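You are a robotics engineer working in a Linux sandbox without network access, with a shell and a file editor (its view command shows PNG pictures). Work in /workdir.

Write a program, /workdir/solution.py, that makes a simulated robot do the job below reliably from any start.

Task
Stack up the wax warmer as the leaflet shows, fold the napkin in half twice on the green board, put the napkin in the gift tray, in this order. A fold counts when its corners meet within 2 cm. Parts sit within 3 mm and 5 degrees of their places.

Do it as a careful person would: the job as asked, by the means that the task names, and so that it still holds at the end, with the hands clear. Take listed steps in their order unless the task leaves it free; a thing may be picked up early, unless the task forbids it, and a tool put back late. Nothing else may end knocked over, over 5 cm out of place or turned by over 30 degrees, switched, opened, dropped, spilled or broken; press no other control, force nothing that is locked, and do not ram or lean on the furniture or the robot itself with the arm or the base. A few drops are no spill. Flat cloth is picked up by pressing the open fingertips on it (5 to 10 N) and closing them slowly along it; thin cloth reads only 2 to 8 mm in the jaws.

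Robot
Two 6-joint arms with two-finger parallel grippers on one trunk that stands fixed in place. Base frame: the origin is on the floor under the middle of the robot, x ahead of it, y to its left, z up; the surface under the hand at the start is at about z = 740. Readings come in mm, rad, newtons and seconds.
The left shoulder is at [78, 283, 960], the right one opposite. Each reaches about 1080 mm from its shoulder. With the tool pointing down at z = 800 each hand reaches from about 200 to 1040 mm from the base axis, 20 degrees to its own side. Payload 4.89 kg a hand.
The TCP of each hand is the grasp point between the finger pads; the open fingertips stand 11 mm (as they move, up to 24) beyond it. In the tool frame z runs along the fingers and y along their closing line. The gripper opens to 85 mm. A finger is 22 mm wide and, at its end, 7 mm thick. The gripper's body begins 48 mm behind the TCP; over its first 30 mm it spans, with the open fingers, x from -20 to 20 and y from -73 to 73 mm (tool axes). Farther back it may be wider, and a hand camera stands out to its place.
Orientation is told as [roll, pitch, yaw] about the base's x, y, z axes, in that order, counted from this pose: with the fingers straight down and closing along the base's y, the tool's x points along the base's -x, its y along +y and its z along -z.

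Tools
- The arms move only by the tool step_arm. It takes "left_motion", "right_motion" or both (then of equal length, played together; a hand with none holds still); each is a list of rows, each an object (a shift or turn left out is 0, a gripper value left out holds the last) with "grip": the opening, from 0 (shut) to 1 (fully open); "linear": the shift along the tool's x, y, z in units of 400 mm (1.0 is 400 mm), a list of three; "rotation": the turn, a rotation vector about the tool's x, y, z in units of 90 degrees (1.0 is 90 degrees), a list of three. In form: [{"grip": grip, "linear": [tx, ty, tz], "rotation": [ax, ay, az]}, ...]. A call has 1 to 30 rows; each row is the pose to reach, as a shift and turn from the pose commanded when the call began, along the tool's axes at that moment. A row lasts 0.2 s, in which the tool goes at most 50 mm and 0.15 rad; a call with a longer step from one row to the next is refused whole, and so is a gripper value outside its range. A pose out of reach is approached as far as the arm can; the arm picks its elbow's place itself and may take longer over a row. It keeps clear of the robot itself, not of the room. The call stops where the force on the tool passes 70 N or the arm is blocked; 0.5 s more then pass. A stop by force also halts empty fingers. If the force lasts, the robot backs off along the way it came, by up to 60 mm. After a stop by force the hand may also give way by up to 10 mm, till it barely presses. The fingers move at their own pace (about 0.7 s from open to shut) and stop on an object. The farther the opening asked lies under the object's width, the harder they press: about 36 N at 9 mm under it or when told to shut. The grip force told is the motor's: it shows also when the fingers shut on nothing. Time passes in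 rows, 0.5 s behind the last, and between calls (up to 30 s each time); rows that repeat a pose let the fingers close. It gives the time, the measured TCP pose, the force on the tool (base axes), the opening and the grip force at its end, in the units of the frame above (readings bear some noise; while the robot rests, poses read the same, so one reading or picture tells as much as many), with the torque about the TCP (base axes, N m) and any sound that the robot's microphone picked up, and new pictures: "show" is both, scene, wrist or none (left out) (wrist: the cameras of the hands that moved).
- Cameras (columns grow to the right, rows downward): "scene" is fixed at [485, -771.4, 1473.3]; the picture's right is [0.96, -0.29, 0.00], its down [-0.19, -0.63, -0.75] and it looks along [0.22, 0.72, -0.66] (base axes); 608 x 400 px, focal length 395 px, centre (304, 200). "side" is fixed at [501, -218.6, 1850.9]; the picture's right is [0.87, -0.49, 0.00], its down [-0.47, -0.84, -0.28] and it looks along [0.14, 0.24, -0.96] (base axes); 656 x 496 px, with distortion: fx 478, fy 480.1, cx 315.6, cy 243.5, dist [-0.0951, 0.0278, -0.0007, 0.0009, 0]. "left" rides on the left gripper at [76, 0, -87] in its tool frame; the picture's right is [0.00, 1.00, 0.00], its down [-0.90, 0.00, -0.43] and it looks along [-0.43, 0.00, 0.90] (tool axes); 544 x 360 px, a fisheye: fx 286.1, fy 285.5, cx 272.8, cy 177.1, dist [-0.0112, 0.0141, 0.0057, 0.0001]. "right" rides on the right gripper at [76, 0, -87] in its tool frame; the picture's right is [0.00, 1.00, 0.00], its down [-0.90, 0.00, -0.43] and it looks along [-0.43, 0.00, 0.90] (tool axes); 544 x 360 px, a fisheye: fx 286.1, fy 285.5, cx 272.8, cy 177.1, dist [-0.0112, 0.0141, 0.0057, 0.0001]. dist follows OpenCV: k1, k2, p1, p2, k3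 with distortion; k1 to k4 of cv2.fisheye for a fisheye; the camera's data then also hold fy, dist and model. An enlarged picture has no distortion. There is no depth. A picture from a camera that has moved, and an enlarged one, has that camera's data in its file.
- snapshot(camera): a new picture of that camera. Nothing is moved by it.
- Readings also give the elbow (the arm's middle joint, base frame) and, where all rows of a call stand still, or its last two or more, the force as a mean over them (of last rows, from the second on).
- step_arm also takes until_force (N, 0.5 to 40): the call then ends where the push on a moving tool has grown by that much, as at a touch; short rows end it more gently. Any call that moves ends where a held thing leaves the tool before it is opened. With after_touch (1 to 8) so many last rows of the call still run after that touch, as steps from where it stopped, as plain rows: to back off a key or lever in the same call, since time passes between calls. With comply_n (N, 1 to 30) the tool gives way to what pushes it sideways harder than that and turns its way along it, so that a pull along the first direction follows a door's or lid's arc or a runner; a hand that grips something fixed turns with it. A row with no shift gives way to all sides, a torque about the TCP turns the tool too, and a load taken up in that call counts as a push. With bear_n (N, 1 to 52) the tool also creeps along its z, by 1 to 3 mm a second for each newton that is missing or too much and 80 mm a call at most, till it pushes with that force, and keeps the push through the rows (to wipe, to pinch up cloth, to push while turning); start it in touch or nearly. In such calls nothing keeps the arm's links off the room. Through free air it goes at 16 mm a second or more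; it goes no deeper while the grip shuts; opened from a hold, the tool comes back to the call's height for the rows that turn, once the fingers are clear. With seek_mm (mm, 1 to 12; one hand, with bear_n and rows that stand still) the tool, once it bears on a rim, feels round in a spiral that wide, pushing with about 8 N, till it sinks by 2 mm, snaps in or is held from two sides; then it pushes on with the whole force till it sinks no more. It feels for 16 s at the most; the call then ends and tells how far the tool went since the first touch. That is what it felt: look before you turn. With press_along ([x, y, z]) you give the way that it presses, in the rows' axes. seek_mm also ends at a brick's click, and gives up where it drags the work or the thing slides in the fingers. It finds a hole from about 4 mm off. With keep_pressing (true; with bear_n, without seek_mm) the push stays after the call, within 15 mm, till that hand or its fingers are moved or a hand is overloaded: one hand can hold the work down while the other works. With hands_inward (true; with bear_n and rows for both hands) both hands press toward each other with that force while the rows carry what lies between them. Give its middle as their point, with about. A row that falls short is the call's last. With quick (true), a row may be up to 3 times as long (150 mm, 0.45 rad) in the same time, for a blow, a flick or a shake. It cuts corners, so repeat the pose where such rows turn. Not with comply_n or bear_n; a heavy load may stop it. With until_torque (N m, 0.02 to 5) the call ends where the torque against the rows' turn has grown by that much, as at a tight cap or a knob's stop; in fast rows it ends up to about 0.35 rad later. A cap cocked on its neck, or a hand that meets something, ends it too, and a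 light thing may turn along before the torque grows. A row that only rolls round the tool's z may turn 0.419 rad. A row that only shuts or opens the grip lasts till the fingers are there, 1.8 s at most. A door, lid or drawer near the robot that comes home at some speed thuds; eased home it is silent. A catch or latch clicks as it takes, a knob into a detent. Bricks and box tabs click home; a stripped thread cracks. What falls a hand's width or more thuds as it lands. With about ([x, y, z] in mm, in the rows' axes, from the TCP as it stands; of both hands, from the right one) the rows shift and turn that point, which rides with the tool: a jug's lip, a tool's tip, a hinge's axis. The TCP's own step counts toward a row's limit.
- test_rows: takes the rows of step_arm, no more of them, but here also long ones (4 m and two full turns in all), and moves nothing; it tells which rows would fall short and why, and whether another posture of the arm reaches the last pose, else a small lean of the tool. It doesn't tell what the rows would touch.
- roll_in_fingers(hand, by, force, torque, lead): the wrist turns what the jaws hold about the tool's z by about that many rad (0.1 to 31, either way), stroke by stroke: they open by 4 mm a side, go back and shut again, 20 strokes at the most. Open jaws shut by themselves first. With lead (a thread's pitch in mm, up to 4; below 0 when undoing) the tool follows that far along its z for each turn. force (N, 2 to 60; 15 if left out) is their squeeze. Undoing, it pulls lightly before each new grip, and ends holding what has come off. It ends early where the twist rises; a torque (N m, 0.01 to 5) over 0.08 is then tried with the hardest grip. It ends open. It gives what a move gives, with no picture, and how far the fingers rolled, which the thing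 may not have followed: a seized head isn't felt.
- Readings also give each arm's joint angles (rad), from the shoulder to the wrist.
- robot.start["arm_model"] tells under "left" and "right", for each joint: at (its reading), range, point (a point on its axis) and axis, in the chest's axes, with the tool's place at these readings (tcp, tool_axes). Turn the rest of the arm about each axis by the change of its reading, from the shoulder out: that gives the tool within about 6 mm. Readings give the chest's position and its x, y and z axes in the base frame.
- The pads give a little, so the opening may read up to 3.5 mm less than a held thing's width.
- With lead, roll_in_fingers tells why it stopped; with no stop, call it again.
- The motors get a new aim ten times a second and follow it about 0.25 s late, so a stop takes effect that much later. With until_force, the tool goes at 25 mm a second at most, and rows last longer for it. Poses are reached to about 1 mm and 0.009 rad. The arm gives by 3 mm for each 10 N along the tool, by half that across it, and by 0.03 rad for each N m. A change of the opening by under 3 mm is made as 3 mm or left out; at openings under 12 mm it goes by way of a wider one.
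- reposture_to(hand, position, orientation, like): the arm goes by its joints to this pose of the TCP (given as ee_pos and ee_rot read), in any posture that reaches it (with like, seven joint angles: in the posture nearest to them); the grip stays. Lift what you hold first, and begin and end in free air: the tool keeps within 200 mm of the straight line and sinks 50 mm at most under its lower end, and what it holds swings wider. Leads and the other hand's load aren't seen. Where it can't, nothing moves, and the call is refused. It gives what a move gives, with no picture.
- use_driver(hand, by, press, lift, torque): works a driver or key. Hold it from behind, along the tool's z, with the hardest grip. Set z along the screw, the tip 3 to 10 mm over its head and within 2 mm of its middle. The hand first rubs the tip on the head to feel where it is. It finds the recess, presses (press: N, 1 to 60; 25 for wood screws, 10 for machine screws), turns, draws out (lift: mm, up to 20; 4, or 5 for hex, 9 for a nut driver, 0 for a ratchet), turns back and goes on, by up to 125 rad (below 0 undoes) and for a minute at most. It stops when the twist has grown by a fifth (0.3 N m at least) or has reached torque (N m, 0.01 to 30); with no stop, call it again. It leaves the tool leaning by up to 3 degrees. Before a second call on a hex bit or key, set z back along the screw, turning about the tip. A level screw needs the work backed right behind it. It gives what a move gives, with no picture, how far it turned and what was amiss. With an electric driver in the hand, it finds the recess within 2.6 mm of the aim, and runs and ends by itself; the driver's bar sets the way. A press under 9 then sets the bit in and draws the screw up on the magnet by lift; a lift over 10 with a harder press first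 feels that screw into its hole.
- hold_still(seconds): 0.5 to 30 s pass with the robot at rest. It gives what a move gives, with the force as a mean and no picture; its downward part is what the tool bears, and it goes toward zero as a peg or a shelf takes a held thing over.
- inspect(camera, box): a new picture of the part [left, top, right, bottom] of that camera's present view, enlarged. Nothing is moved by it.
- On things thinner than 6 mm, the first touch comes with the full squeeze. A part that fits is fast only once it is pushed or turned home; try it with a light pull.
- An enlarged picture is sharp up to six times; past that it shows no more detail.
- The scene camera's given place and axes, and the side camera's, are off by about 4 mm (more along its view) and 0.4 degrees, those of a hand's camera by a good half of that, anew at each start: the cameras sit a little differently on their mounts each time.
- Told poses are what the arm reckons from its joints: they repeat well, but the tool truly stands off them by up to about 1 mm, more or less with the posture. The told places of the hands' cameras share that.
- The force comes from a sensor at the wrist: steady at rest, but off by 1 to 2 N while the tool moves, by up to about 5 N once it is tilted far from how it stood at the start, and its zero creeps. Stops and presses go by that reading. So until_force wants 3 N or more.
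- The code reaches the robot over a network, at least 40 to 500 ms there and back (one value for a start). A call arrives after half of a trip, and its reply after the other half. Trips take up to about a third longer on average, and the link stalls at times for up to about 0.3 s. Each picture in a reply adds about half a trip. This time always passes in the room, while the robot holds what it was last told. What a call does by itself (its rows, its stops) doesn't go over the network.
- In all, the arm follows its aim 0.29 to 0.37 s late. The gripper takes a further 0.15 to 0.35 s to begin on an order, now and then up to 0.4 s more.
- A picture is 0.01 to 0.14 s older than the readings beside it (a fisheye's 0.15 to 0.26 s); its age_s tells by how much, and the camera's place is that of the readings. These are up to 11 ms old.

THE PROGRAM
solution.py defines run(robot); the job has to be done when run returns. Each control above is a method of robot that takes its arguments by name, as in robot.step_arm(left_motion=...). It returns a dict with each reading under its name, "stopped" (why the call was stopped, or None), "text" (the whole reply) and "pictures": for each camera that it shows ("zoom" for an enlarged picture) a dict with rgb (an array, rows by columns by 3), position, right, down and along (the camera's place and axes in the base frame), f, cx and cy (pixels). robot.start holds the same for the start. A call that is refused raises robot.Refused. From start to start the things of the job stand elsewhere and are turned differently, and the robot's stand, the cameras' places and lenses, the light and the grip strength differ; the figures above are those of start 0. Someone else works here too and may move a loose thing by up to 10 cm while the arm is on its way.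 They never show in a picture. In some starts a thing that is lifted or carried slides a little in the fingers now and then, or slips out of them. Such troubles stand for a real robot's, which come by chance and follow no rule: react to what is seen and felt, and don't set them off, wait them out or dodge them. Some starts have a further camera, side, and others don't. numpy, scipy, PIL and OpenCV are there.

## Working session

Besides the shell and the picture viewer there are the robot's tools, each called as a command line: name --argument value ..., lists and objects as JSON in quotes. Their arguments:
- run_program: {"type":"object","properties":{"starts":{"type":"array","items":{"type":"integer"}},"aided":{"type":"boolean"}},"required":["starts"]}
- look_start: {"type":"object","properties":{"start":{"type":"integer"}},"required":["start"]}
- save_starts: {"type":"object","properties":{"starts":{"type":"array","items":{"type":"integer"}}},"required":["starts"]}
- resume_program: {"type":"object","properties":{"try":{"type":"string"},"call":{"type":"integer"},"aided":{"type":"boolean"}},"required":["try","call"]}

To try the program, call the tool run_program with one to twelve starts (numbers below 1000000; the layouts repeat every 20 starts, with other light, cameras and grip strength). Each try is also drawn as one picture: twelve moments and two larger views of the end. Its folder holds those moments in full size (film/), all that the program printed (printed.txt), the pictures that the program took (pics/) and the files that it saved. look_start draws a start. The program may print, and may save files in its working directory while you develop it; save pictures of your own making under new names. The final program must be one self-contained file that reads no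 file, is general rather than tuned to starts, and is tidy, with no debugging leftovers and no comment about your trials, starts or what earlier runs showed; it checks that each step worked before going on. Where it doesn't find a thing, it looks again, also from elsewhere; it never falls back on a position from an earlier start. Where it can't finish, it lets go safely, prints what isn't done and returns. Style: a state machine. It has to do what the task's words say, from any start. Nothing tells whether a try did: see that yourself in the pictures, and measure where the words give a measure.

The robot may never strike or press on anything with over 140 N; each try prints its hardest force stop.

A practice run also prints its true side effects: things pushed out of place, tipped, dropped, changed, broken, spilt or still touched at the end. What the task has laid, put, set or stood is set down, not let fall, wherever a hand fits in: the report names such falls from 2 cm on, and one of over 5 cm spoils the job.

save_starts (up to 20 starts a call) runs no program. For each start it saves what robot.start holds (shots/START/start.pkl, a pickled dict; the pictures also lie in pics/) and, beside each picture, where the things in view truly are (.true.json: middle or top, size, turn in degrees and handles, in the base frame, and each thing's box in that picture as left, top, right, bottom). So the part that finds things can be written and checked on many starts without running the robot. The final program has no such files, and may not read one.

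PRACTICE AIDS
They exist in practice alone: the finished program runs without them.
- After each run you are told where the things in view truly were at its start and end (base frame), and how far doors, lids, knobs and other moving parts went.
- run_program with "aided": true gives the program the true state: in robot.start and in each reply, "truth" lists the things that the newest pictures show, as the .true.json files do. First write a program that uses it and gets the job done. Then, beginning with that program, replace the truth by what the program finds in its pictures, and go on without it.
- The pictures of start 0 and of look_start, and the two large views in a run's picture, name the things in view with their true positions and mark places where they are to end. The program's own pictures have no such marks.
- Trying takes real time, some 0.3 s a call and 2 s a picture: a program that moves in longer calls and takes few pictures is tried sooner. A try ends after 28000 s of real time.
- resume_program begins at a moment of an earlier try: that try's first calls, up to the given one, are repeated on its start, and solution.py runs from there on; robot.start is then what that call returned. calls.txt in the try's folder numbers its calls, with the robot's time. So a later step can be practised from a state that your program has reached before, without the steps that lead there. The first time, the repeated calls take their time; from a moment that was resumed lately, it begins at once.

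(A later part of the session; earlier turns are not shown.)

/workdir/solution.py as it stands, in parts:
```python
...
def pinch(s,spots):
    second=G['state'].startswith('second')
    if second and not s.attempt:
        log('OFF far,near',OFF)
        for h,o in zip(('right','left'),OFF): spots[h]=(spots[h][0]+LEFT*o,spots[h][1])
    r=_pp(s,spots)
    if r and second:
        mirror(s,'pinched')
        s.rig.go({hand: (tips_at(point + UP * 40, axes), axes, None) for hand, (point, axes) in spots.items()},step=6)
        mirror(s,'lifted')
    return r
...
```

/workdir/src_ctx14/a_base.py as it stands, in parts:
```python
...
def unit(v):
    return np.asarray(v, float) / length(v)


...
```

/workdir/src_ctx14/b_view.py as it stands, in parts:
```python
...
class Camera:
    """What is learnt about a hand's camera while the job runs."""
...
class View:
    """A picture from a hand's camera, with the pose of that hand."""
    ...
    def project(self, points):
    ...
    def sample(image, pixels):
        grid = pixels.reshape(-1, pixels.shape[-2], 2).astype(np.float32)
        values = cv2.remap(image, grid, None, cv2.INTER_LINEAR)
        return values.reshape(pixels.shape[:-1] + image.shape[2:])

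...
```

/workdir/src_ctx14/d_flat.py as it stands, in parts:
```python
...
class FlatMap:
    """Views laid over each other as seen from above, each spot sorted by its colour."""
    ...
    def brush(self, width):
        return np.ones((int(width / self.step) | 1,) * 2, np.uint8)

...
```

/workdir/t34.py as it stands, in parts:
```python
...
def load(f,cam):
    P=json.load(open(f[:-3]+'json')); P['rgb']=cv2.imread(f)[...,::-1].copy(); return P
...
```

run_program --starts '[1200,1201,1202,1203,1204,1205,1206,1207,1208,1209,1210,1211]' --aided true

```text
start 1200: the program ran to its end; ended at 366 s after 192 calls; force stops 0; side effects: none; picture: runs/121_start1200/film.png
truly, at the start (base frame, mm): warmer foot middle [702.0, 433.0, 750.0], turned 111.0 degrees; tealight cup middle [564.0, 177.0, 749.0], turned 138.0 degrees; tealight middle [778.0, 253.0, 756.0], turned -109.0 degrees; warmer sleeve middle [638.0, 257.0, 775.0], turned 92.0 degrees; copper collar middle [695.0, 149.0, 749.0], turned 168.0 degrees; melting dish middle [902.0, 403.0, 750.0], turned 56.0 degrees; wax tart middle [555.0, 357.0, 748.0], turned -51.0 degrees; pierced dome middle [906.0, 193.0, 760.0], turned -110.0 degrees; napkin middle [685.0, -92.0, 744.0], its own corners [[536.0, 50.0, 745.0], [542.0, -231.0, 745.0], [826.0, -229.0, 745.0], [819.0, 52.0, 745.0]], 100% lying open; green board top [710.0, -70.0, 744.0], turned -90.0 degrees; gift tray top [711.0, -386.0, 745.0], turned -88.0 degrees; wax tablet middle [705.0, 670.0, 789.0], turned -82.0 degrees; folded class t-shirt middle [752.0, 677.0, 771.0], turned -89.0 degrees; folded class t-shirt middle [744.0, 669.0, 750.0], turned -91.0 degrees; gift tray middle [711.0, -386.0, 751.0], turned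 -88.0 degrees
truly, at the end (base frame, mm): warmer foot middle [703.0, 433.0, 750.0], turned 111.0 degrees; tealight cup middle [564.0, 177.0, 749.0], turned 138.0 degrees; tealight middle [778.0, 253.0, 756.0], turned -109.0 degrees; warmer sleeve middle [638.0, 257.0, 775.0], turned 92.0 degrees; copper collar middle [695.0, 149.0, 749.0], turned 168.0 degrees; melting dish middle [902.0, 403.0, 750.0], turned 56.0 degrees; wax tart middle [555.0, 357.0, 748.0], turned -51.0 degrees; pierced dome middle [906.0, 193.0, 760.0], turned -110.0 degrees; napkin middle [713.0, -384.0, 748.0], its own corners [[644.0, -311.0, 748.0], [645.0, -317.0, 746.0], [655.0, -312.0, 747.0], [653.0, -311.0, 748.0]], 28% lying open; green board top [710.0, -70.0, 744.0], turned -90.0 degrees; gift tray top [711.0, -386.0, 745.0], turned -88.0 degrees; gift tray middle [711.0, -386.0, 751.0], turned -88.0 degrees; wax tablet middle [705.0, 670.0, 789.0], turned -82.0 degrees; folded class t-shirt middle [752.0, 677.0, 771.0], turned -89.0 degrees; folded class t-shirt middle [744.0, 669.0, 750.0], turned -91.0 degrees
Done: stack the wax warmer
Done: fold the napkin twice
Done: put the napkin in the gift tray

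start 1201: the program ran to its end; ended at 402 s after 193 calls; force stops 0; side effects: none; picture: runs/121_start1201/film.png
truly, at the start (base frame, mm): warmer foot middle [736.0, 329.0, 750.0], turned 72.0 degrees; tealight cup middle [767.0, 620.0, 749.0], turned 41.0 degrees; tealight middle [591.0, 537.0, 756.0], turned -24.0 degrees; warmer sleeve middle [611.0, 356.0, 775.0], turned 21.0 degrees; copper collar middle [894.0, 340.0, 749.0], turned 63.0 degrees; melting dish middle [899.0, 557.0, 750.0], turned 68.0 degrees; wax tart middle [640.0, 441.0, 748.0], turned -170.0 degrees; pierced dome middle [812.0, 477.0, 760.0], turned 91.0 degrees; napkin middle [730.0, 75.0, 744.0], its own corners [[581.0, 217.0, 745.0], [587.0, -64.0, 745.0], [871.0, -62.0, 745.0], [864.0, 219.0, 745.0]], 100% lying open; green board top [710.0, 80.0, 744.0], turned -90.0 degrees; gift tray top [674.0, -235.0, 745.0], turned -93.0 degrees; gift tray middle [674.0, -235.0, 751.0], turned -93.0 degrees; wax tablet middle [705.0, 820.0, 789.0], turned -82.0 degrees; folded class t-shirt middle [752.0, 827.0, 771.0], turned -89.0 degrees; folded class t-shirt middle [744.0, 819.0, 750.0], turned -91.0 degrees
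truly, at the end (base frame, mm): warmer foot middle [737.0, 328.0, 750.0], turned 72.0 degrees; tealight cup middle [767.0, 620.0, 749.0], turned 41.0 degrees; tealight middle [591.0, 537.0, 756.0], turned -24.0 degrees; warmer sleeve middle [611.0, 356.0, 775.0], turned 21.0 degrees; copper collar middle [894.0, 340.0, 749.0], turned 63.0 degrees; melting dish middle [899.0, 557.0, 750.0], turned 68.0 degrees; wax tart middle [640.0, 441.0, 748.0], turned -170.0 degrees; pierced dome middle [812.0, 477.0, 760.0], turned 91.0 degrees; napkin middle [678.0, -233.0, 748.0], its own corners [[611.0, -159.0, 748.0], [612.0, -165.0, 746.0], [621.0, -161.0, 747.0], [620.0, -159.0, 748.0]], 28% lying open; green board top [710.0, 80.0, 744.0], turned -90.0 degrees; gift tray top [674.0, -235.0, 745.0], turned -93.0 degrees; gift tray middle [674.0, -235.0, 751.0], turned -93.0 degrees
Done: stack the wax warmer
Done: fold the napkin twice
Done: put the napkin in the gift tray

start 1202: the program ran to its end; ended at 418 s after 215 calls; force stops 0; side effects: none; picture: runs/121_start1202/film.png
truly, at the start (base frame, mm): warmer foot middle [743.0, 181.0, 750.0], turned 16.0 degrees; tealight cup middle [598.0, 156.0, 749.0], turned 165.0 degrees; tealight middle [848.0, 405.0, 756.0], turned -18.0 degrees; warmer sleeve middle [710.0, 287.0, 775.0], turned -91.0 degrees; copper collar middle [896.0, 222.0, 749.0], turned 101.0 degrees; melting dish middle [928.0, 313.0, 750.0], turned 38.0 degrees; wax tart middle [628.0, 260.0, 748.0], turned 148.0 degrees; pierced dome middle [624.0, 411.0, 760.0], turned 13.0 degrees; napkin middle [749.0, -82.0, 744.0], its own corners [[588.0, 46.0, 745.0], [619.0, -233.0, 745.0], [902.0, -206.0, 745.0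], [870.0, 74.0, 745.0]], 100% lying open; green board top [760.0, -70.0, 744.0], turned -90.0 degrees; gift tray top [685.0, -377.0, 745.0], turned -92.0 degrees; wax tablet middle [755.0, 670.0, 789.0], turned -82.0 degrees; gift tray middle [685.0, -377.0, 751.0], turned -92.0 degrees; folded class t-shirt middle [802.0, 677.0, 771.0], turned -89.0 degrees; folded class t-shirt middle [794.0, 669.0, 750.0], turned -91.0 degrees; warmer leaflet middle [1106.0, 159.0, 873.0], turned -90.0 degrees
truly, at the end (base frame, mm): warmer foot middle [743.0, 181.0, 750.0], turned 16.0 degrees; tealight cup middle [598.0, 156.0, 749.0], turned 165.0 degrees; tealight middle [848.0, 405.0, 756.0], turned -18.0 degrees; warmer sleeve middle [710.0, 287.0, 775.0], turned -91.0 degrees; copper collar middle [896.0, 222.0, 749.0], turned 101.0 degrees; melting dish middle [928.0, 313.0, 750.0], turned 38.0 degrees; wax tart middle [628.0, 260.0, 748.0], turned 148.0 degrees; pierced dome middle [624.0, 411.0, 760.0], turned 13.0 degrees; napkin middle [687.0, -375.0, 748.0], its own corners [[624.0, -298.0, 748.0], [610.0, -315.0, 746.0], [633.0, -301.0, 746.0], [633.0, -298.0, 747.0]], 28% lying open; green board top [760.0, -70.0, 744.0], turned -90.0 degrees; gift tray top [685.0, -377.0, 745.0], turned -92.0 degrees; gift tray middle [685.0, -377.0, 751.0], turned -92.0 degrees
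Done: stack the wax warmer
Done: fold the napkin twice
Done: put the napkin in the gift tray

start 1203: the program ran to its end; ended at 438 s after 193 calls; force stops 0; side effects: none; picture: runs/121_start1203/film.png
truly, at the start (base frame, mm): warmer foot middle [571.0, 376.0, 750.0], turned 90.0 degrees; tealight cup middle [702.0, 510.0, 749.0], turned -157.0 degrees; tealight middle [561.0, 591.0, 756.0], turned 104.0 degrees; warmer sleeve middle [860.0, 506.0, 775.0], turned -115.0 degrees; copper collar middle [678.0, 359.0, 749.0], turned -174.0 degrees; melting dish middle [797.0, 358.0, 750.0], turned -168.0 degrees; wax tart middle [631.0, 508.0, 748.0], turned -3.0 degrees; pierced dome middle [765.0, 609.0, 760.0], turned 167.0 degrees; napkin middle [693.0, 104.0, 744.0], its own corners [[541.0, 243.0, 745.0], [553.0, -38.0, 745.0], [837.0, -30.0, 745.0], [824.0, 251.0, 745.0]], 100% lying open; green board top [710.0, 80.0, 744.0], turned -90.0 degrees; gift tray top [722.0, -231.0, 745.0], turned -90.0 degrees; gift tray middle [722.0, -231.0, 751.0], turned -90.0 degrees
truly, at the end (base frame, mm): warmer foot middle [572.0, 376.0, 750.0], turned 90.0 degrees; tealight cup middle [702.0, 510.0, 749.0], turned -157.0 degrees; tealight middle [561.0, 591.0, 756.0], turned 104.0 degrees; warmer sleeve middle [860.0, 506.0, 775.0], turned -115.0 degrees; copper collar middle [678.0, 359.0, 749.0], turned -174.0 degrees; melting dish middle [797.0, 358.0, 750.0], turned -168.0 degrees; wax tart middle [631.0, 508.0, 748.0], turned -3.0 degrees; pierced dome middle [765.0, 609.0, 760.0], turned 167.0 degrees; napkin middle [728.0, -230.0, 748.0], its own corners [[662.0, -156.0, 748.0], [658.0, -165.0, 746.0], [666.0, -159.0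, 747.0], [670.0, -159.0, 748.0]], 27% lying open; green board top [710.0, 80.0, 744.0], turned -90.0 degrees; gift tray top [722.0, -231.0, 745.0], turned -90.0 degrees; gift tray middle [722.0, -231.0, 751.0], turned -90.0 degrees
Done: stack the wax warmer
Done: fold the napkin twice
Done: put the napkin in the gift tray

start 1204: the program ran to its end; ended at 365 s after 193 calls; force stops 0; side effects: none; picture: runs/121_start1204/film.png
truly, at the start (base frame, mm): warmer foot middle [710.0, 198.0, 750.0], turned -101.0 degrees; tealight cup middle [586.0, 279.0, 749.0], turned 157.0 degrees; tealight middle [853.0, 237.0, 756.0], turned 144.0 degrees; warmer sleeve middle [808.0, 434.0, 775.0], turned -10.0 degrees; copper collar middle [771.0, 308.0, 749.0], turned -12.0 degrees; melting dish middle [863.0, 341.0, 750.0], turned 36.0 degrees; wax tart middle [526.0, 217.0, 748.0], turned 88.0 degrees; pierced dome middle [598.0, 404.0, 760.0], turned 116.0 degrees; napkin middle [735.0, -79.0, 744.0], its own corners [[593.0, 70.0, 745.0], [585.0, -211.0, 745.0], [869.0, -223.0, 745.0], [876.0, 58.0, 745.0]], 100% lying open; green board top [710.0, -70.0, 744.0], turned -90.0 degrees; gift tray top [743.0, -371.0, 745.0], turned -91.0 degrees; gift tray middle [743.0, -371.0, 751.0], turned -91.0 degrees
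truly, at the end (base frame, mm): warmer foot middle [710.0, 198.0, 750.0], turned -101.0 degrees; tealight cup middle [586.0, 279.0, 749.0], turned 157.0 degrees; tealight middle [853.0, 237.0, 756.0], turned 144.0 degrees; warmer sleeve middle [808.0, 434.0, 775.0], turned -10.0 degrees; copper collar middle [771.0, 308.0, 749.0], turned -12.0 degrees; melting dish middle [863.0, 341.0, 750.0], turned 36.0 degrees; wax tart middle [526.0, 217.0, 748.0], turned 88.0 degrees; pierced dome middle [598.0, 404.0, 760.0], turned 116.0 degrees; napkin middle [742.0, -371.0, 748.0], its own corners [[672.0, -299.0, 748.0], [676.0, -303.0, 746.0], [684.0, -299.0, 746.0], [682.0, -298.0, 747.0]], 27% lying open; green board top [710.0, -70.0, 744.0], turned -90.0 degrees; gift tray top [743.0, -371.0, 745.0], turned -91.0 degrees; gift tray middle [743.0, -371.0, 751.0], turned -91.0 degrees; wax tablet middle [705.0, 670.0, 789.0], turned -82.0 degrees; folded class t-shirt middle [752.0, 677.0, 771.0], turned -89.0 degrees; folded class t-shirt middle [744.0, 669.0, 750.0], turned -91.0 degrees
Done: stack the wax warmer
Done: fold the napkin twice
Done: put the napkin in the gift tray

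start 1205: the program ran to its end; ended at 384 s after 192 calls; force stops 0; side effects: none; picture: runs/121_start1205/film.png
truly, at the start (base frame, mm): warmer foot middle [593.0, 191.0, 750.0], turned -23.0 degrees; tealight cup middle [488.0, 136.0, 749.0], turned 76.0 degrees; tealight middle [547.0, 314.0, 756.0], turned 45.0 degrees; warmer sleeve middle [652.0, 431.0, 775.0], turned 28.0 degrees; copper collar middle [773.0, 224.0, 749.0], turned -44.0 degrees; melting dish middle [819.0, 115.0, 750.0], turned -3.0 degrees; wax tart middle [730.0, 115.0, 748.0], turned -89.0 degrees; pierced dome middle [810.0, 401.0, 760.0], turned -162.0 degrees; napkin middle [630.0, -131.0, 744.0], its own corners [[488.0, 18.0, 745.0], [481.0, -263.0, 745.0], [764.0, -275.0, 745.0], [771.0, 6.0, 745.0]], 100% lying open; green board top [660.0, -120.0, 744.0], turned -90.0 degrees; gift tray top [609.0, -428.0, 745.0], turned -96.0 degrees; gift tray middle [609.0, -428.0, 751.0], turned -96.0 degrees; wax tablet middle [655.0, 620.0, 789.0], turned -82.0 degrees
truly, at the end (base frame, mm): warmer foot middle [593.0, 191.0, 750.0], turned -23.0 degrees; tealight cup middle [488.0, 136.0, 749.0], turned 76.0 degrees; tealight middle [547.0, 314.0, 756.0], turned 45.0 degrees; warmer sleeve middle [652.0, 431.0, 775.0], turned 28.0 degrees; copper collar middle [773.0, 224.0, 749.0], turned -44.0 degrees; melting dish middle [819.0, 115.0, 750.0], turned -3.0 degrees; wax tart middle [730.0, 115.0, 748.0], turned -89.0 degrees; pierced dome middle [810.0, 401.0, 760.0], turned -162.0 degrees; napkin middle [613.0, -427.0, 748.0], its own corners [[551.0, -348.0, 748.0], [554.0, -353.0, 746.0], [562.0, -350.0, 747.0], [559.0, -349.0, 748.0]],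 28% lying open; green board top [660.0, -120.0, 744.0], turned -90.0 degrees; gift tray top [609.0, -428.0, 745.0], turned -96.0 degrees; gift tray middle [609.0, -428.0, 751.0], turned -96.0 degrees; folded class t-shirt middle [702.0, 627.0, 771.0], turned -89.0 degrees; folded class t-shirt middle [694.0, 619.0, 750.0], turned -91.0 degrees
Done: stack the wax warmer
Done: fold the napkin twice
Done: put the napkin in the gift tray

start 1206: the program ran to its end; ended at 331 s after 192 calls; force stops 0; side effects: none; picture: runs/121_start1206/film.png
truly, at the start (base frame, mm): warmer foot middle [709.0, 308.0, 750.0], turned -37.0 degrees; tealight cup middle [599.0, 502.0, 749.0], turned -176.0 degrees; tealight middle [584.0, 269.0, 756.0], turned 93.0 degrees; warmer sleeve middle [700.0, 556.0, 775.0], turned -8.0 degrees; copper collar middle [850.0, 349.0, 749.0], turned -26.0 degrees; melting dish middle [605.0, 421.0, 750.0], turned -99.0 degrees; wax tart middle [778.0, 411.0, 748.0], turned 89.0 degrees; pierced dome middle [831.0, 536.0, 760.0], turned 85.0 degrees; napkin middle [736.0, 24.0, 744.0], its own corners [[586.0, 165.0, 745.0], [594.0, -116.0, 745.0], [878.0, -112.0, 745.0], [869.0, 169.0, 745.0]], 100% lying open; green board top [710.0, 30.0, 744.0], turned -90.0 degrees; gift tray top [684.0, -283.0, 745.0], turned -83.0 degrees; gift tray middle [684.0, -283.0, 751.0], turned -83.0 degrees; wax tablet middle [705.0, 770.0, 789.0], turned -82.0 degrees
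truly, at the end (base frame, mm): warmer foot middle [709.0, 308.0, 750.0], turned -37.0 degrees; tealight cup middle [599.0, 502.0, 749.0], turned -176.0 degrees; tealight middle [584.0, 269.0, 756.0], turned 93.0 degrees; warmer sleeve middle [700.0, 556.0, 775.0], turned -8.0 degrees; copper collar middle [850.0, 349.0, 749.0], turned -26.0 degrees; melting dish middle [605.0, 421.0, 750.0], turned -99.0 degrees; wax tart middle [778.0, 411.0, 748.0], turned 89.0 degrees; pierced dome middle [831.0, 536.0, 760.0], turned 85.0 degrees; napkin middle [690.0, -284.0, 748.0], its own corners [[614.0, -218.0, 748.0], [617.0, -223.0, 746.0], [625.0, -219.0, 747.0], [622.0, -218.0, 748.0]], 28% lying open; green board top [710.0, 30.0, 744.0], turned -90.0 degrees; gift tray top [684.0, -283.0, 745.0], turned -83.0 degrees; gift tray middle [684.0, -283.0, 751.0], turned -83.0 degrees
Done: stack the wax warmer
Done: fold the napkin twice
Done: put the napkin in the gift tray

start 1207: the program ran to its end; ended at 383 s after 192 calls; force stops 0; side effects: none; picture: runs/121_start1207/film.png
truly, at the start (base frame, mm): warmer foot middle [636.0, 286.0, 750.0], turned -152.0 degrees; tealight cup middle [746.0, 153.0, 749.0], turned -97.0 degrees; tealight middle [785.0, 236.0, 756.0], turned 50.0 degrees; warmer sleeve middle [760.0, 330.0, 775.0], turned -53.0 degrees; copper collar middle [746.0, 481.0, 749.0], turned 53.0 degrees; melting dish middle [876.0, 267.0, 750.0], turned 101.0 degrees; wax tart middle [632.0, 447.0, 748.0], turned -145.0 degrees; pierced dome middle [875.0, 364.0, 760.0], turned 10.0 degrees; napkin middle [780.0, -79.0, 744.0], its own corners [[626.0, 58.0, 745.0], [642.0, -222.0, 745.0], [925.0, -212.0, 745.0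], [909.0, 69.0, 745.0]], 100% lying open; green board top [760.0, -70.0, 744.0], turned -90.0 degrees; gift tray top [787.0, -393.0, 745.0], turned -84.0 degrees; wax tablet middle [755.0, 670.0, 789.0], turned -82.0 degrees
truly, at the end (base frame, mm): warmer foot middle [636.0, 286.0, 750.0], turned -152.0 degrees; tealight cup middle [746.0, 153.0, 749.0], turned -97.0 degrees; tealight middle [785.0, 236.0, 756.0], turned 50.0 degrees; warmer sleeve middle [760.0, 330.0, 775.0], turned -53.0 degrees; copper collar middle [746.0, 481.0, 749.0], turned 53.0 degrees; melting dish middle [876.0, 267.0, 750.0], turned 101.0 degrees; wax tart middle [632.0, 447.0, 748.0], turned -145.0 degrees; pierced dome middle [875.0, 364.0, 760.0], turned 10.0 degrees; napkin middle [790.0, -390.0, 748.0], its own corners [[717.0, -323.0, 748.0], [719.0, -330.0, 746.0], [726.0, -324.0, 747.0], [725.0, -322.0, 748.0]], 27% lying open; green board top [760.0, -70.0, 744.0], turned -90.0 degrees; gift tray top [787.0, -393.0, 745.0], turned -84.0 degrees; gift tray middle [787.0, -393.0, 751.0], turned -84.0 degrees; wax tablet middle [755.0, 670.0, 789.0], turned -82.0 degrees
Done: stack the wax warmer
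Done: fold the napkin twice
Done: put the napkin in the gift tray

start 1208: the program ran to its end; ended at 402 s after 217 calls; force stops 0; side effects: none; picture: runs/121_start1208/film.png
truly, at the start (base frame, mm): warmer foot middle [685.0, 350.0, 750.0], turned -18.0 degrees; tealight cup middle [679.0, 475.0, 749.0], turned -101.0 degrees; tealight middle [918.0, 487.0, 756.0], turned -168.0 degrees; warmer sleeve middle [579.0, 553.0, 775.0], turned -18.0 degrees; copper collar middle [809.0, 358.0, 749.0], turned -105.0 degrees; melting dish middle [906.0, 330.0, 750.0], turned -62.0 degrees; wax tart middle [562.0, 473.0, 748.0], turned -94.0 degrees; pierced dome middle [768.0, 543.0, 760.0], turned 84.0 degrees; napkin middle [699.0, 84.0, 744.0], its own corners [[570.0, 244.0, 745.0], [539.0, -35.0, 745.0], [820.0, -71.0, 745.0], [851.0, 209.0, 745.0]], 100% lying open; green board top [710.0, 80.0, 744.0], turned -90.0 degrees; gift tray top [734.0, -233.0, 745.0], turned -85.0 degrees; gift tray middle [734.0, -233.0, 751.0], turned -85.0 degrees; wax tablet middle [705.0, 820.0, 789.0], turned -82.0 degrees; folded class t-shirt middle [752.0, 827.0, 771.0], turned -89.0 degrees; folded class t-shirt middle [744.0, 819.0, 750.0], turned -91.0 degrees
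truly, at the end (base frame, mm): warmer foot middle [685.0, 350.0, 750.0], turned -18.0 degrees; tealight cup middle [679.0, 475.0, 749.0], turned -101.0 degrees; tealight middle [918.0, 487.0, 756.0], turned -168.0 degrees; warmer sleeve middle [579.0, 553.0, 775.0], turned -18.0 degrees; copper collar middle [809.0, 358.0, 749.0], turned -105.0 degrees; melting dish middle [906.0, 330.0, 750.0], turned -62.0 degrees; wax tart middle [562.0, 473.0, 748.0], turned -94.0 degrees; pierced dome middle [768.0, 543.0, 760.0], turned 84.0 degrees; napkin middle [737.0, -230.0, 748.0], its own corners [[665.0, -161.0, 748.0], [669.0, -164.0, 746.0], [676.0, -161.0, 747.0], [673.0, -160.0, 748.0]], 27% lying open; green board top [710.0, 80.0, 744.0], turned -90.0 degrees; gift tray top [734.0, -233.0, 745.0], turned -85.0 degrees; gift tray middle [734.0, -233.0, 751.0], turned -85.0 degrees
Done: stack the wax warmer
Done: fold the napkin twice
Done: put the napkin in the gift tray

start 1209: the program ran to its end; ended at 344 s after 183 calls; force stops 0; side effects: none; picture: runs/121_start1209/film.png
truly, at the start (base frame, mm): warmer foot middle [758.0, 332.0, 750.0], turned -146.0 degrees; tealight cup middle [597.0, 308.0, 749.0], turned -103.0 degrees; tealight middle [688.0, 456.0, 756.0], turned -16.0 degrees; warmer sleeve middle [624.0, 563.0, 775.0], turned -122.0 degrees; copper collar middle [879.0, 326.0, 749.0], turned 35.0 degrees; melting dish middle [921.0, 452.0, 750.0], turned -92.0 degrees; wax tart middle [628.0, 374.0, 748.0], turned 143.0 degrees; pierced dome middle [803.0, 498.0, 760.0], turned 72.0 degrees; napkin middle [762.0, 63.0, 744.0], its own corners [[623.0, 215.0, 745.0], [610.0, -66.0, 745.0], [893.0, -84.0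, 745.0], [906.0, 197.0, 745.0]], 100% lying open; green board top [760.0, 80.0, 744.0], turned -90.0 degrees; gift tray top [696.0, -245.0, 745.0], turned -94.0 degrees; gift tray middle [696.0, -245.0, 751.0], turned -94.0 degrees
truly, at the end (base frame, mm): warmer foot middle [824.0, 396.0, 750.0], turned -148.0 degrees; tealight cup middle [597.0, 308.0, 749.0], turned -103.0 degrees; tealight middle [688.0, 456.0, 756.0], turned -16.0 degrees; warmer sleeve middle [624.0, 563.0, 775.0], turned -122.0 degrees; copper collar middle [879.0, 326.0, 749.0], turned 35.0 degrees; melting dish middle [921.0, 452.0, 750.0], turned -92.0 degrees; wax tart middle [628.0, 374.0, 748.0], turned 143.0 degrees; pierced dome middle [803.0, 498.0, 760.0], turned 72.0 degrees; napkin middle [690.0, 53.0, 750.0], its own corners [[612.0, 132.0, 745.0], [652.0, 110.0, 744.0], [654.0, 121.0, 745.0], [609.0, 129.0, 745.0]], 30% lying open; green board top [760.0, 80.0, 744.0], turned -90.0 degrees; gift tray top [696.0, -245.0, 745.0], turned -94.0 degrees; gift tray middle [696.0, -245.0, 751.0], turned -94.0 degrees
Stopped: the napkin lies crooked.
Done: stack the wax warmer
NOT DONE: fold the napkin twice
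NOT DONE: put the napkin in the gift tray

start 1210: the program ran to its end; ended at 399 s after 207 calls; force stops 0; side effects: none; picture: runs/121_start1210/film.png
truly, at the start (base frame, mm): warmer foot middle [633.0, 242.0, 750.0], turned 112.0 degrees; tealight cup middle [524.0, 439.0, 749.0], turned -129.0 degrees; tealight middle [470.0, 275.0, 756.0], turned 38.0 degrees; warmer sleeve middle [775.0, 291.0, 775.0], turned -74.0 degrees; copper collar middle [683.0, 357.0, 749.0], turned -85.0 degrees; melting dish middle [802.0, 190.0, 750.0], turned 80.0 degrees; wax tart middle [647.0, 528.0, 748.0], turned 32.0 degrees; pierced dome middle [782.0, 395.0, 760.0], turned -149.0 degrees; napkin middle [598.0, -9.0, 744.0], its own corners [[453.0, 138.0, 745.0], [451.0, -144.0, 745.0], [735.0, -151.0, 745.0], [736.0, 131.0, 745.0]], 100% lying open; green board top [610.0, -20.0, 744.0], turned -90.0 degrees; gift tray top [586.0, -322.0, 745.0], turned -87.0 degrees; gift tray middle [586.0, -322.0, 751.0], turned -87.0 degrees; wax tablet middle [605.0, 720.0, 789.0], turned -82.0 degrees; folded class t-shirt middle [652.0, 727.0, 771.0], turned -89.0 degrees; folded class t-shirt middle [644.0, 719.0, 750.0], turned -91.0 degrees; warmer leaflet middle [963.0, 255.0, 873.0], turned -91.0 degrees
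truly, at the end (base frame, mm): warmer foot middle [634.0, 242.0, 750.0], turned 112.0 degrees; tealight cup middle [524.0, 439.0, 749.0], turned -129.0 degrees; tealight middle [470.0, 275.0, 756.0], turned 38.0 degrees; warmer sleeve middle [775.0, 291.0, 775.0], turned -74.0 degrees; copper collar middle [683.0, 357.0, 749.0], turned -85.0 degrees; melting dish middle [802.0, 190.0, 750.0], turned 80.0 degrees; wax tart middle [647.0, 528.0, 748.0], turned 32.0 degrees; pierced dome middle [782.0, 395.0, 760.0], turned -149.0 degrees; napkin middle [591.0, -319.0, 748.0], its own corners [[520.0, -249.0, 748.0], [522.0, -255.0, 746.0], [531.0, -248.0, 747.0], [528.0, -249.0, 748.0]], 27% lying open; green board top [610.0, -20.0, 744.0], turned -90.0 degrees; gift tray top [587.0, -322.0, 745.0], turned -87.0 degrees; gift tray middle [587.0, -322.0, 751.0], turned -87.0 degrees; wax tablet middle [605.0, 720.0, 789.0], turned -82.0 degrees; folded class t-shirt middle [652.0, 727.0, 771.0], turned -89.0 degrees; folded class t-shirt middle [644.0, 719.0, 750.0], turned -91.0 degrees
Done: stack the wax warmer
Done: fold the napkin twice
Done: put the napkin in the gift tray

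start 1211: the program ran to its end; ended at 343 s after 193 calls; force stops 0; side effects: none; picture: runs/121_start1211/film.png
truly, at the start (base frame, mm): warmer foot middle [735.0, 266.0, 750.0], turned 47.0 degrees; tealight cup middle [675.0, 430.0, 749.0], turned -20.0 degrees; tealight middle [937.0, 512.0, 756.0], turned 103.0 degrees; warmer sleeve middle [665.0, 515.0, 775.0], turned -119.0 degrees; copper collar middle [874.0, 277.0, 749.0], turned 70.0 degrees; melting dish middle [787.0, 411.0, 750.0], turned -56.0 degrees; wax tart middle [609.0, 394.0, 748.0], turned 169.0 degrees; pierced dome middle [900.0, 426.0, 760.0], turned -139.0 degrees; napkin middle [732.0, 6.0, 744.0], its own corners [[588.0, 154.0, 745.0], [584.0, -128.0, 745.0], [868.0, -137.0, 745.0], [871.0, 145.0, 745.0]], 100% lying open; green board top [760.0, 30.0, 744.0], turned -90.0 degrees; gift tray top [743.0, -293.0, 745.0], turned -94.0 degrees; gift tray middle [743.0, -293.0, 751.0], turned -94.0 degrees
truly, at the end (base frame, mm): warmer foot middle [735.0, 266.0, 750.0], turned 47.0 degrees; tealight cup middle [675.0, 430.0, 749.0], turned -20.0 degrees; tealight middle [937.0, 512.0, 756.0], turned 103.0 degrees; warmer sleeve middle [665.0, 515.0, 775.0], turned -119.0 degrees; copper collar middle [874.0, 277.0, 749.0], turned 70.0 degrees; melting dish middle [787.0, 411.0, 750.0], turned -56.0 degrees; wax tart middle [609.0, 394.0, 748.0], turned 169.0 degrees; pierced dome middle [900.0, 426.0, 760.0], turned -139.0 degrees; napkin middle [744.0, -290.0, 748.0], its own corners [[680.0, -213.0, 749.0], [683.0, -218.0, 746.0], [692.0, -214.0, 747.0], [688.0, -214.0, 748.0]], 28% lying open; green board top [760.0, 30.0, 744.0], turned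 -90.0 degrees; gift tray top [743.0, -293.0, 745.0], turned -94.0 degrees; gift tray middle [743.0, -293.0, 751.0], turned -94.0 degrees
Done: stack the wax warmer
Done: fold the napkin twice
Done: put the napkin in the gift tray
```

```bash
cd /workdir && for d in runs/121_*; do echo "$d $(grep -E '^(OFF|GAP|MIR|REL|F1)' $d/log.txt | sed 's/ @.*//; s/REL see//; s/REL che/T/; s/MIR //; s/OFF far,near/OFF/' | grep -v '^REL x' | tr '\n' '|')"; done
```

```text
runs/121_start1200 GAP 2.00 2.00|F1 (-4,3) (-1,4)|OFF (0, 0)|GAP 2.00 5.20|pinched (9.0,-2.3) (13.3,3.6)|lifted (6.4,-1.6) (11.8,4.3)| (-13,-1) (5,-2) (-7,-15) max 18| (-9,1) (2,0) (-10,-11) max 16|GAP 2.40|T (-9,0) (2,-1) (-8,-6) max 11|T (-9,0) (2,-1) (-8,-6) max 11|
runs/121_start1201 GAP 2.00 2.00|F1 (-5,4) (1,3)|OFF (3, 0)|GAP 5.90 4.70|pinched (-3.1,-0.5) (2.0,7.5)|lifted (3.8,0.7) (10.0,4.5)| (-14,-5) (4,-4) (-6,-16) max 18| (-10,-2) (1,-2) (-10,-12) max 16|GAP 2.30|T (-9,0) (1,-2) (-8,-6) max 10|T (-9,0) (1,-2) (-8,-6) max 10|
runs/121_start1202 GAP 2.00 2.00|F1 (-6,2) (-3,3)|OFF (-3, 0)|GAP fail|F1 (-8,3) (-1,-2)|GAP 2.00 7.20|pinched (1.6,9.8) (8.7,10.6)|lifted (-0.5,6.4) (-1.6,16.0)| (-19,-12) (3,-6) (-12,-21) max 24| (-12,-3) (0,-3) (-22,-19) max 29|GAP 2.00|T (-9,0) (0,-3) (-23,-17) max 29|T (-9,0) (0,-3) (-23,-17) max 29|
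runs/121_start1203 GAP 1.90 1.90|F1 (-8,3) (-4,1)|OFF (0, 3)|GAP 1.90 2.70|pinched (5.2,-4.5) (7.2,3.6)|lifted (4.8,-4.2) (6.7,3.7)| (-16,0) (-1,-2) (-11,-12) max 16| (-8,4) (-4,1) (-14,-9) max 17|GAP 1.90|T (-8,3) (-4,0) (-12,-6) max 13|T (-8,3) (-4,0) (-12,-6) max 13|
runs/121_start1204 GAP 2.00 2.00|F1 (-7,3) (1,2)|OFF (0, -3)|GAP 2.00 6.90|pinched (-2.8,8.9) (3.3,11.8)|lifted (2.0,3.6) (12.0,4.5)| (-13,-1) (5,-3) (-4,-13) max 18| (-9,0) (2,-1) (-8,-9) max 13|GAP 2.30|T (-10,-1) (2,-1) (-6,-5) max 12|T (-10,-1) (2,-1) (-6,-5) max 12|
runs/121_start1205 GAP 1.90 1.90|F1 (-6,2) (-1,3)|OFF (2, -2)|GAP 1.90 2.40|pinched (-0.6,4.1) (8.5,3.0)|lifted (5.0,3.6) (13.1,2.5)| (-13,-2) (5,-4) (-4,-12) max 18| (-9,-1) (3,-1) (-6,-8) max 12|GAP 1.90|T (-8,1) (3,-1) (-5,-4) max 11|T (-8,1) (3,-1) (-5,-4) max 11|
runs/121_start1206 GAP 2.30 2.30|F1 (-5,3) (-1,3)|OFF (-2, 2)|GAP 2.30 6.80|pinched (10.2,-2.2) (14.8,1.6)|lifted (5.4,-0.2) (9.8,4.4)| (-11,-1) (5,-4) (-3,-14) max 16| (-9,0) (2,-1) (-7,-9) max 12|GAP 2.30|T (-8,0) (3,-1) (-5,-5) max 11|T (-8,0) (3,-1) (-5,-5) max 11|
runs/121_start1207 GAP 2.00 2.00|F1 (-4,2) (-1,3)|OFF (0, 0)|GAP 2.00 5.60|pinched (2.3,1.2) (5.6,7.1)|lifted (3.6,0.5) (8.9,4.3)| (-13,-4) (4,-4) (-6,-17) max 18| (-9,-1) (1,-2) (-10,-13) max 16|GAP 2.40|T (-8,-1) (1,-2) (-6,-8) max 10|T (-8,-1) (1,-2) (-6,-8) max 10|
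runs/121_start1208 GAP 2.00 2.00|F1 (-7,3) (-1,2)|OFF (4, 4)|GAP fail|F1 (-6,5) (1,-2)|GAP 2.00 2.80|pinched (4.4,6.0) (11.6,3.8)|lifted (8.2,-1.9) (15.2,-0.4)| (-10,-1) (6,-2) (-1,-11) max 16| (-8,0) (4,0) (-5,-7) max 12|GAP 2.50|T (-8,-1) (3,-1) (-4,-4) max 11|T (-8,-1) (3,-1) (-4,-4) max 11|
runs/121_start1209 GAP 2.00 2.00|F1 (-4,3) (-1,3)|OFF (-4, -4)|GAP 7.20 2.30|pinched (5.8,9.4) (14.0,11.2)|lifted (28.8,-1.6) (38.0,-0.8)| (3,3) (45,-8) (43,-19) max 47|
runs/121_start1210 GAP 2.00 2.00|F1 (-4,3) (-1,3)|OFF (0, 0)|GAP 2.30 4.80|pinched (0.1,1.1) (4.3,7.0)|lifted (2.2,2.4) (7.4,6.3)| (-11,-2) (7,-2) (-4,-14) max 18| (-9,-1) (4,0) (-8,-10) max 16|GAP 2.30|T (-8,0) (3,1) (-6,-6) max 11|T (-8,0) (3,1) (-6,-6) max 11|
runs/121_start1211 GAP 2.20 2.20|F1 (-5,3) (-2,3)|OFF (1.5, 0)|GAP 3.60 5.00|pinched (3.1,1.9) (9.3,3.8)|lifted (5.6,0.5) (12.8,2.2)| (-11,-1) (7,-2) (-3,-11) max 18| (-9,0) (4,0) (-6,-8) max 13|GAP 2.50|T (-8,1) (4,0) (-5,-4) max 12|T (-8,1) (4,0) (-5,-4) max 12|
```

```bash
cd /workdir && cat > t35.py <<'E'
import glob,pickle,sys,re
exec(''.join(open(f).read() for f in sorted(glob.glob('/workdir/src/*.py'))))
def mk(e,cam=None):
    c=Camera(); c.mount,c.table_colour=cam or e['cam']; P=dict(e['pic']); P['rgb']=cv2.imdecode(P['rgb'],1); return View(P,*e['pose'],e['gap'],c)
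def skew(view,near,far,level):
    along=unit(at(far-near,0)); across=np.cross(UP,along)
    flat=FlatMap([view],at(near,level),140)
    mask=cv2.morphologyEx(flat.mask('napkin'),cv2.MORPH_OPEN,flat.brush(3))
    cloth=(flat.grid[mask>0]-near)@np.array([along,across]).T
    l,r=(cloth[(cloth@(-1,side)).argmax()]*(1,side) for side in(1,-1))
    return np.array([r[0]-l[0],l[1]-r[1]]),flat,l,r
ims=[]
items=[(d,None,None) for d in sorted(glob.glob('runs/121_*'))]+[('runs/117_start3022',4,'3022'),('runs/118_start3022',2,'3022'),('runs/120_start2010',2,'2010')]
for d,i,c in items:
    D=pickle.load(open(d+'/data.pkl','rb'))
    if i is None: i=[k for k,e in enumerate(D) if e['tag']=='lifted'][0]
    cam=c and pickle.load(open('cam_%s.pkl'%c,'rb'))
    v=mk(D[i],cam); w=D[i+1]['pose']
    near=v.tcp+v.tool[:,2]*24; far=w[0]+w[1][:,2]*24
    s,flat,l,r=skew(v,near,far,745.3)
    print(d,s.round(1),l.round(),r.round(),re.findall(r'MIR lifted \S+ (\S+)',open(d+'/log.txt').read()))
    im=v.sample(v.picture['rgb'],v.project(flat.grid))[...,::-1].copy(); 
    k=np.array([[200,200,200],[200,0,200],[0,120,0],[0,100,200],[0,0,0]],np.uint8)[flat.kind]
    ims.append(np.vstack([im[60:230][::-1,::-1],k[60:230][::-1,::-1]]))
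cv2.imwrite('view/q.png',np.vstack([np.hstack(ims[i:i+5]) for i in(0,5,10)]))
E
python3 t35.py
```

```text
runs/121_start1200 [9.8 2.7] [-17. 114.] [ -7. 112.] ['(11.8,4.3)']
runs/121_start1201 [7.9 5.6] [-19. 113.] [-11. 108.] ['(10.0,4.5)']
runs/121_start1202 [-1.7 12.9] [-26. 111.] [-28.  99.] ['(-1.6,16.0)']
runs/121_start1203 [ 7.6 -0.7] [-23. 112.] [-15. 112.] ['(6.7,3.7)']
runs/121_start1204 [10.1  2.4] [-19. 112.] [ -8. 109.] ['(12.0,4.5)']
runs/121_start1205 [12.   3.3] [-22. 113.] [-10. 109.] ['(13.1,2.5)']
runs/121_start1206 [9.8 2.8] [-21. 112.] [-11. 110.] ['(9.8,4.4)']
runs/121_start1207 [5.9 5.8] [-18. 114.] [-12. 108.] ['(8.9,4.3)']
runs/121_start1208 [15.1 -4.7] [-24. 107.] [ -9. 112.] ['(15.2,-0.4)']
runs/121_start1209 [31.6  1.8] [-34. 109.] [ -3. 107.] ['(38.0,-0.8)']
runs/121_start1210 [4.5 7.5] [-17. 114.] [-12. 107.] ['(7.4,6.3)']
runs/121_start1211 [11.8 -2.2] [-21. 112.] [-10. 114.] ['(12.8,2.2)']
runs/117_start3022 [9.2 4.6] [-20. 113.] [-11. 109.] []
runs/118_start3022 [-4.5 20.1] [-15. 117.] [-20.  97.] []
runs/120_start2010 [25.6  4.5] [-19. 113.] [  6. 109.] []
```

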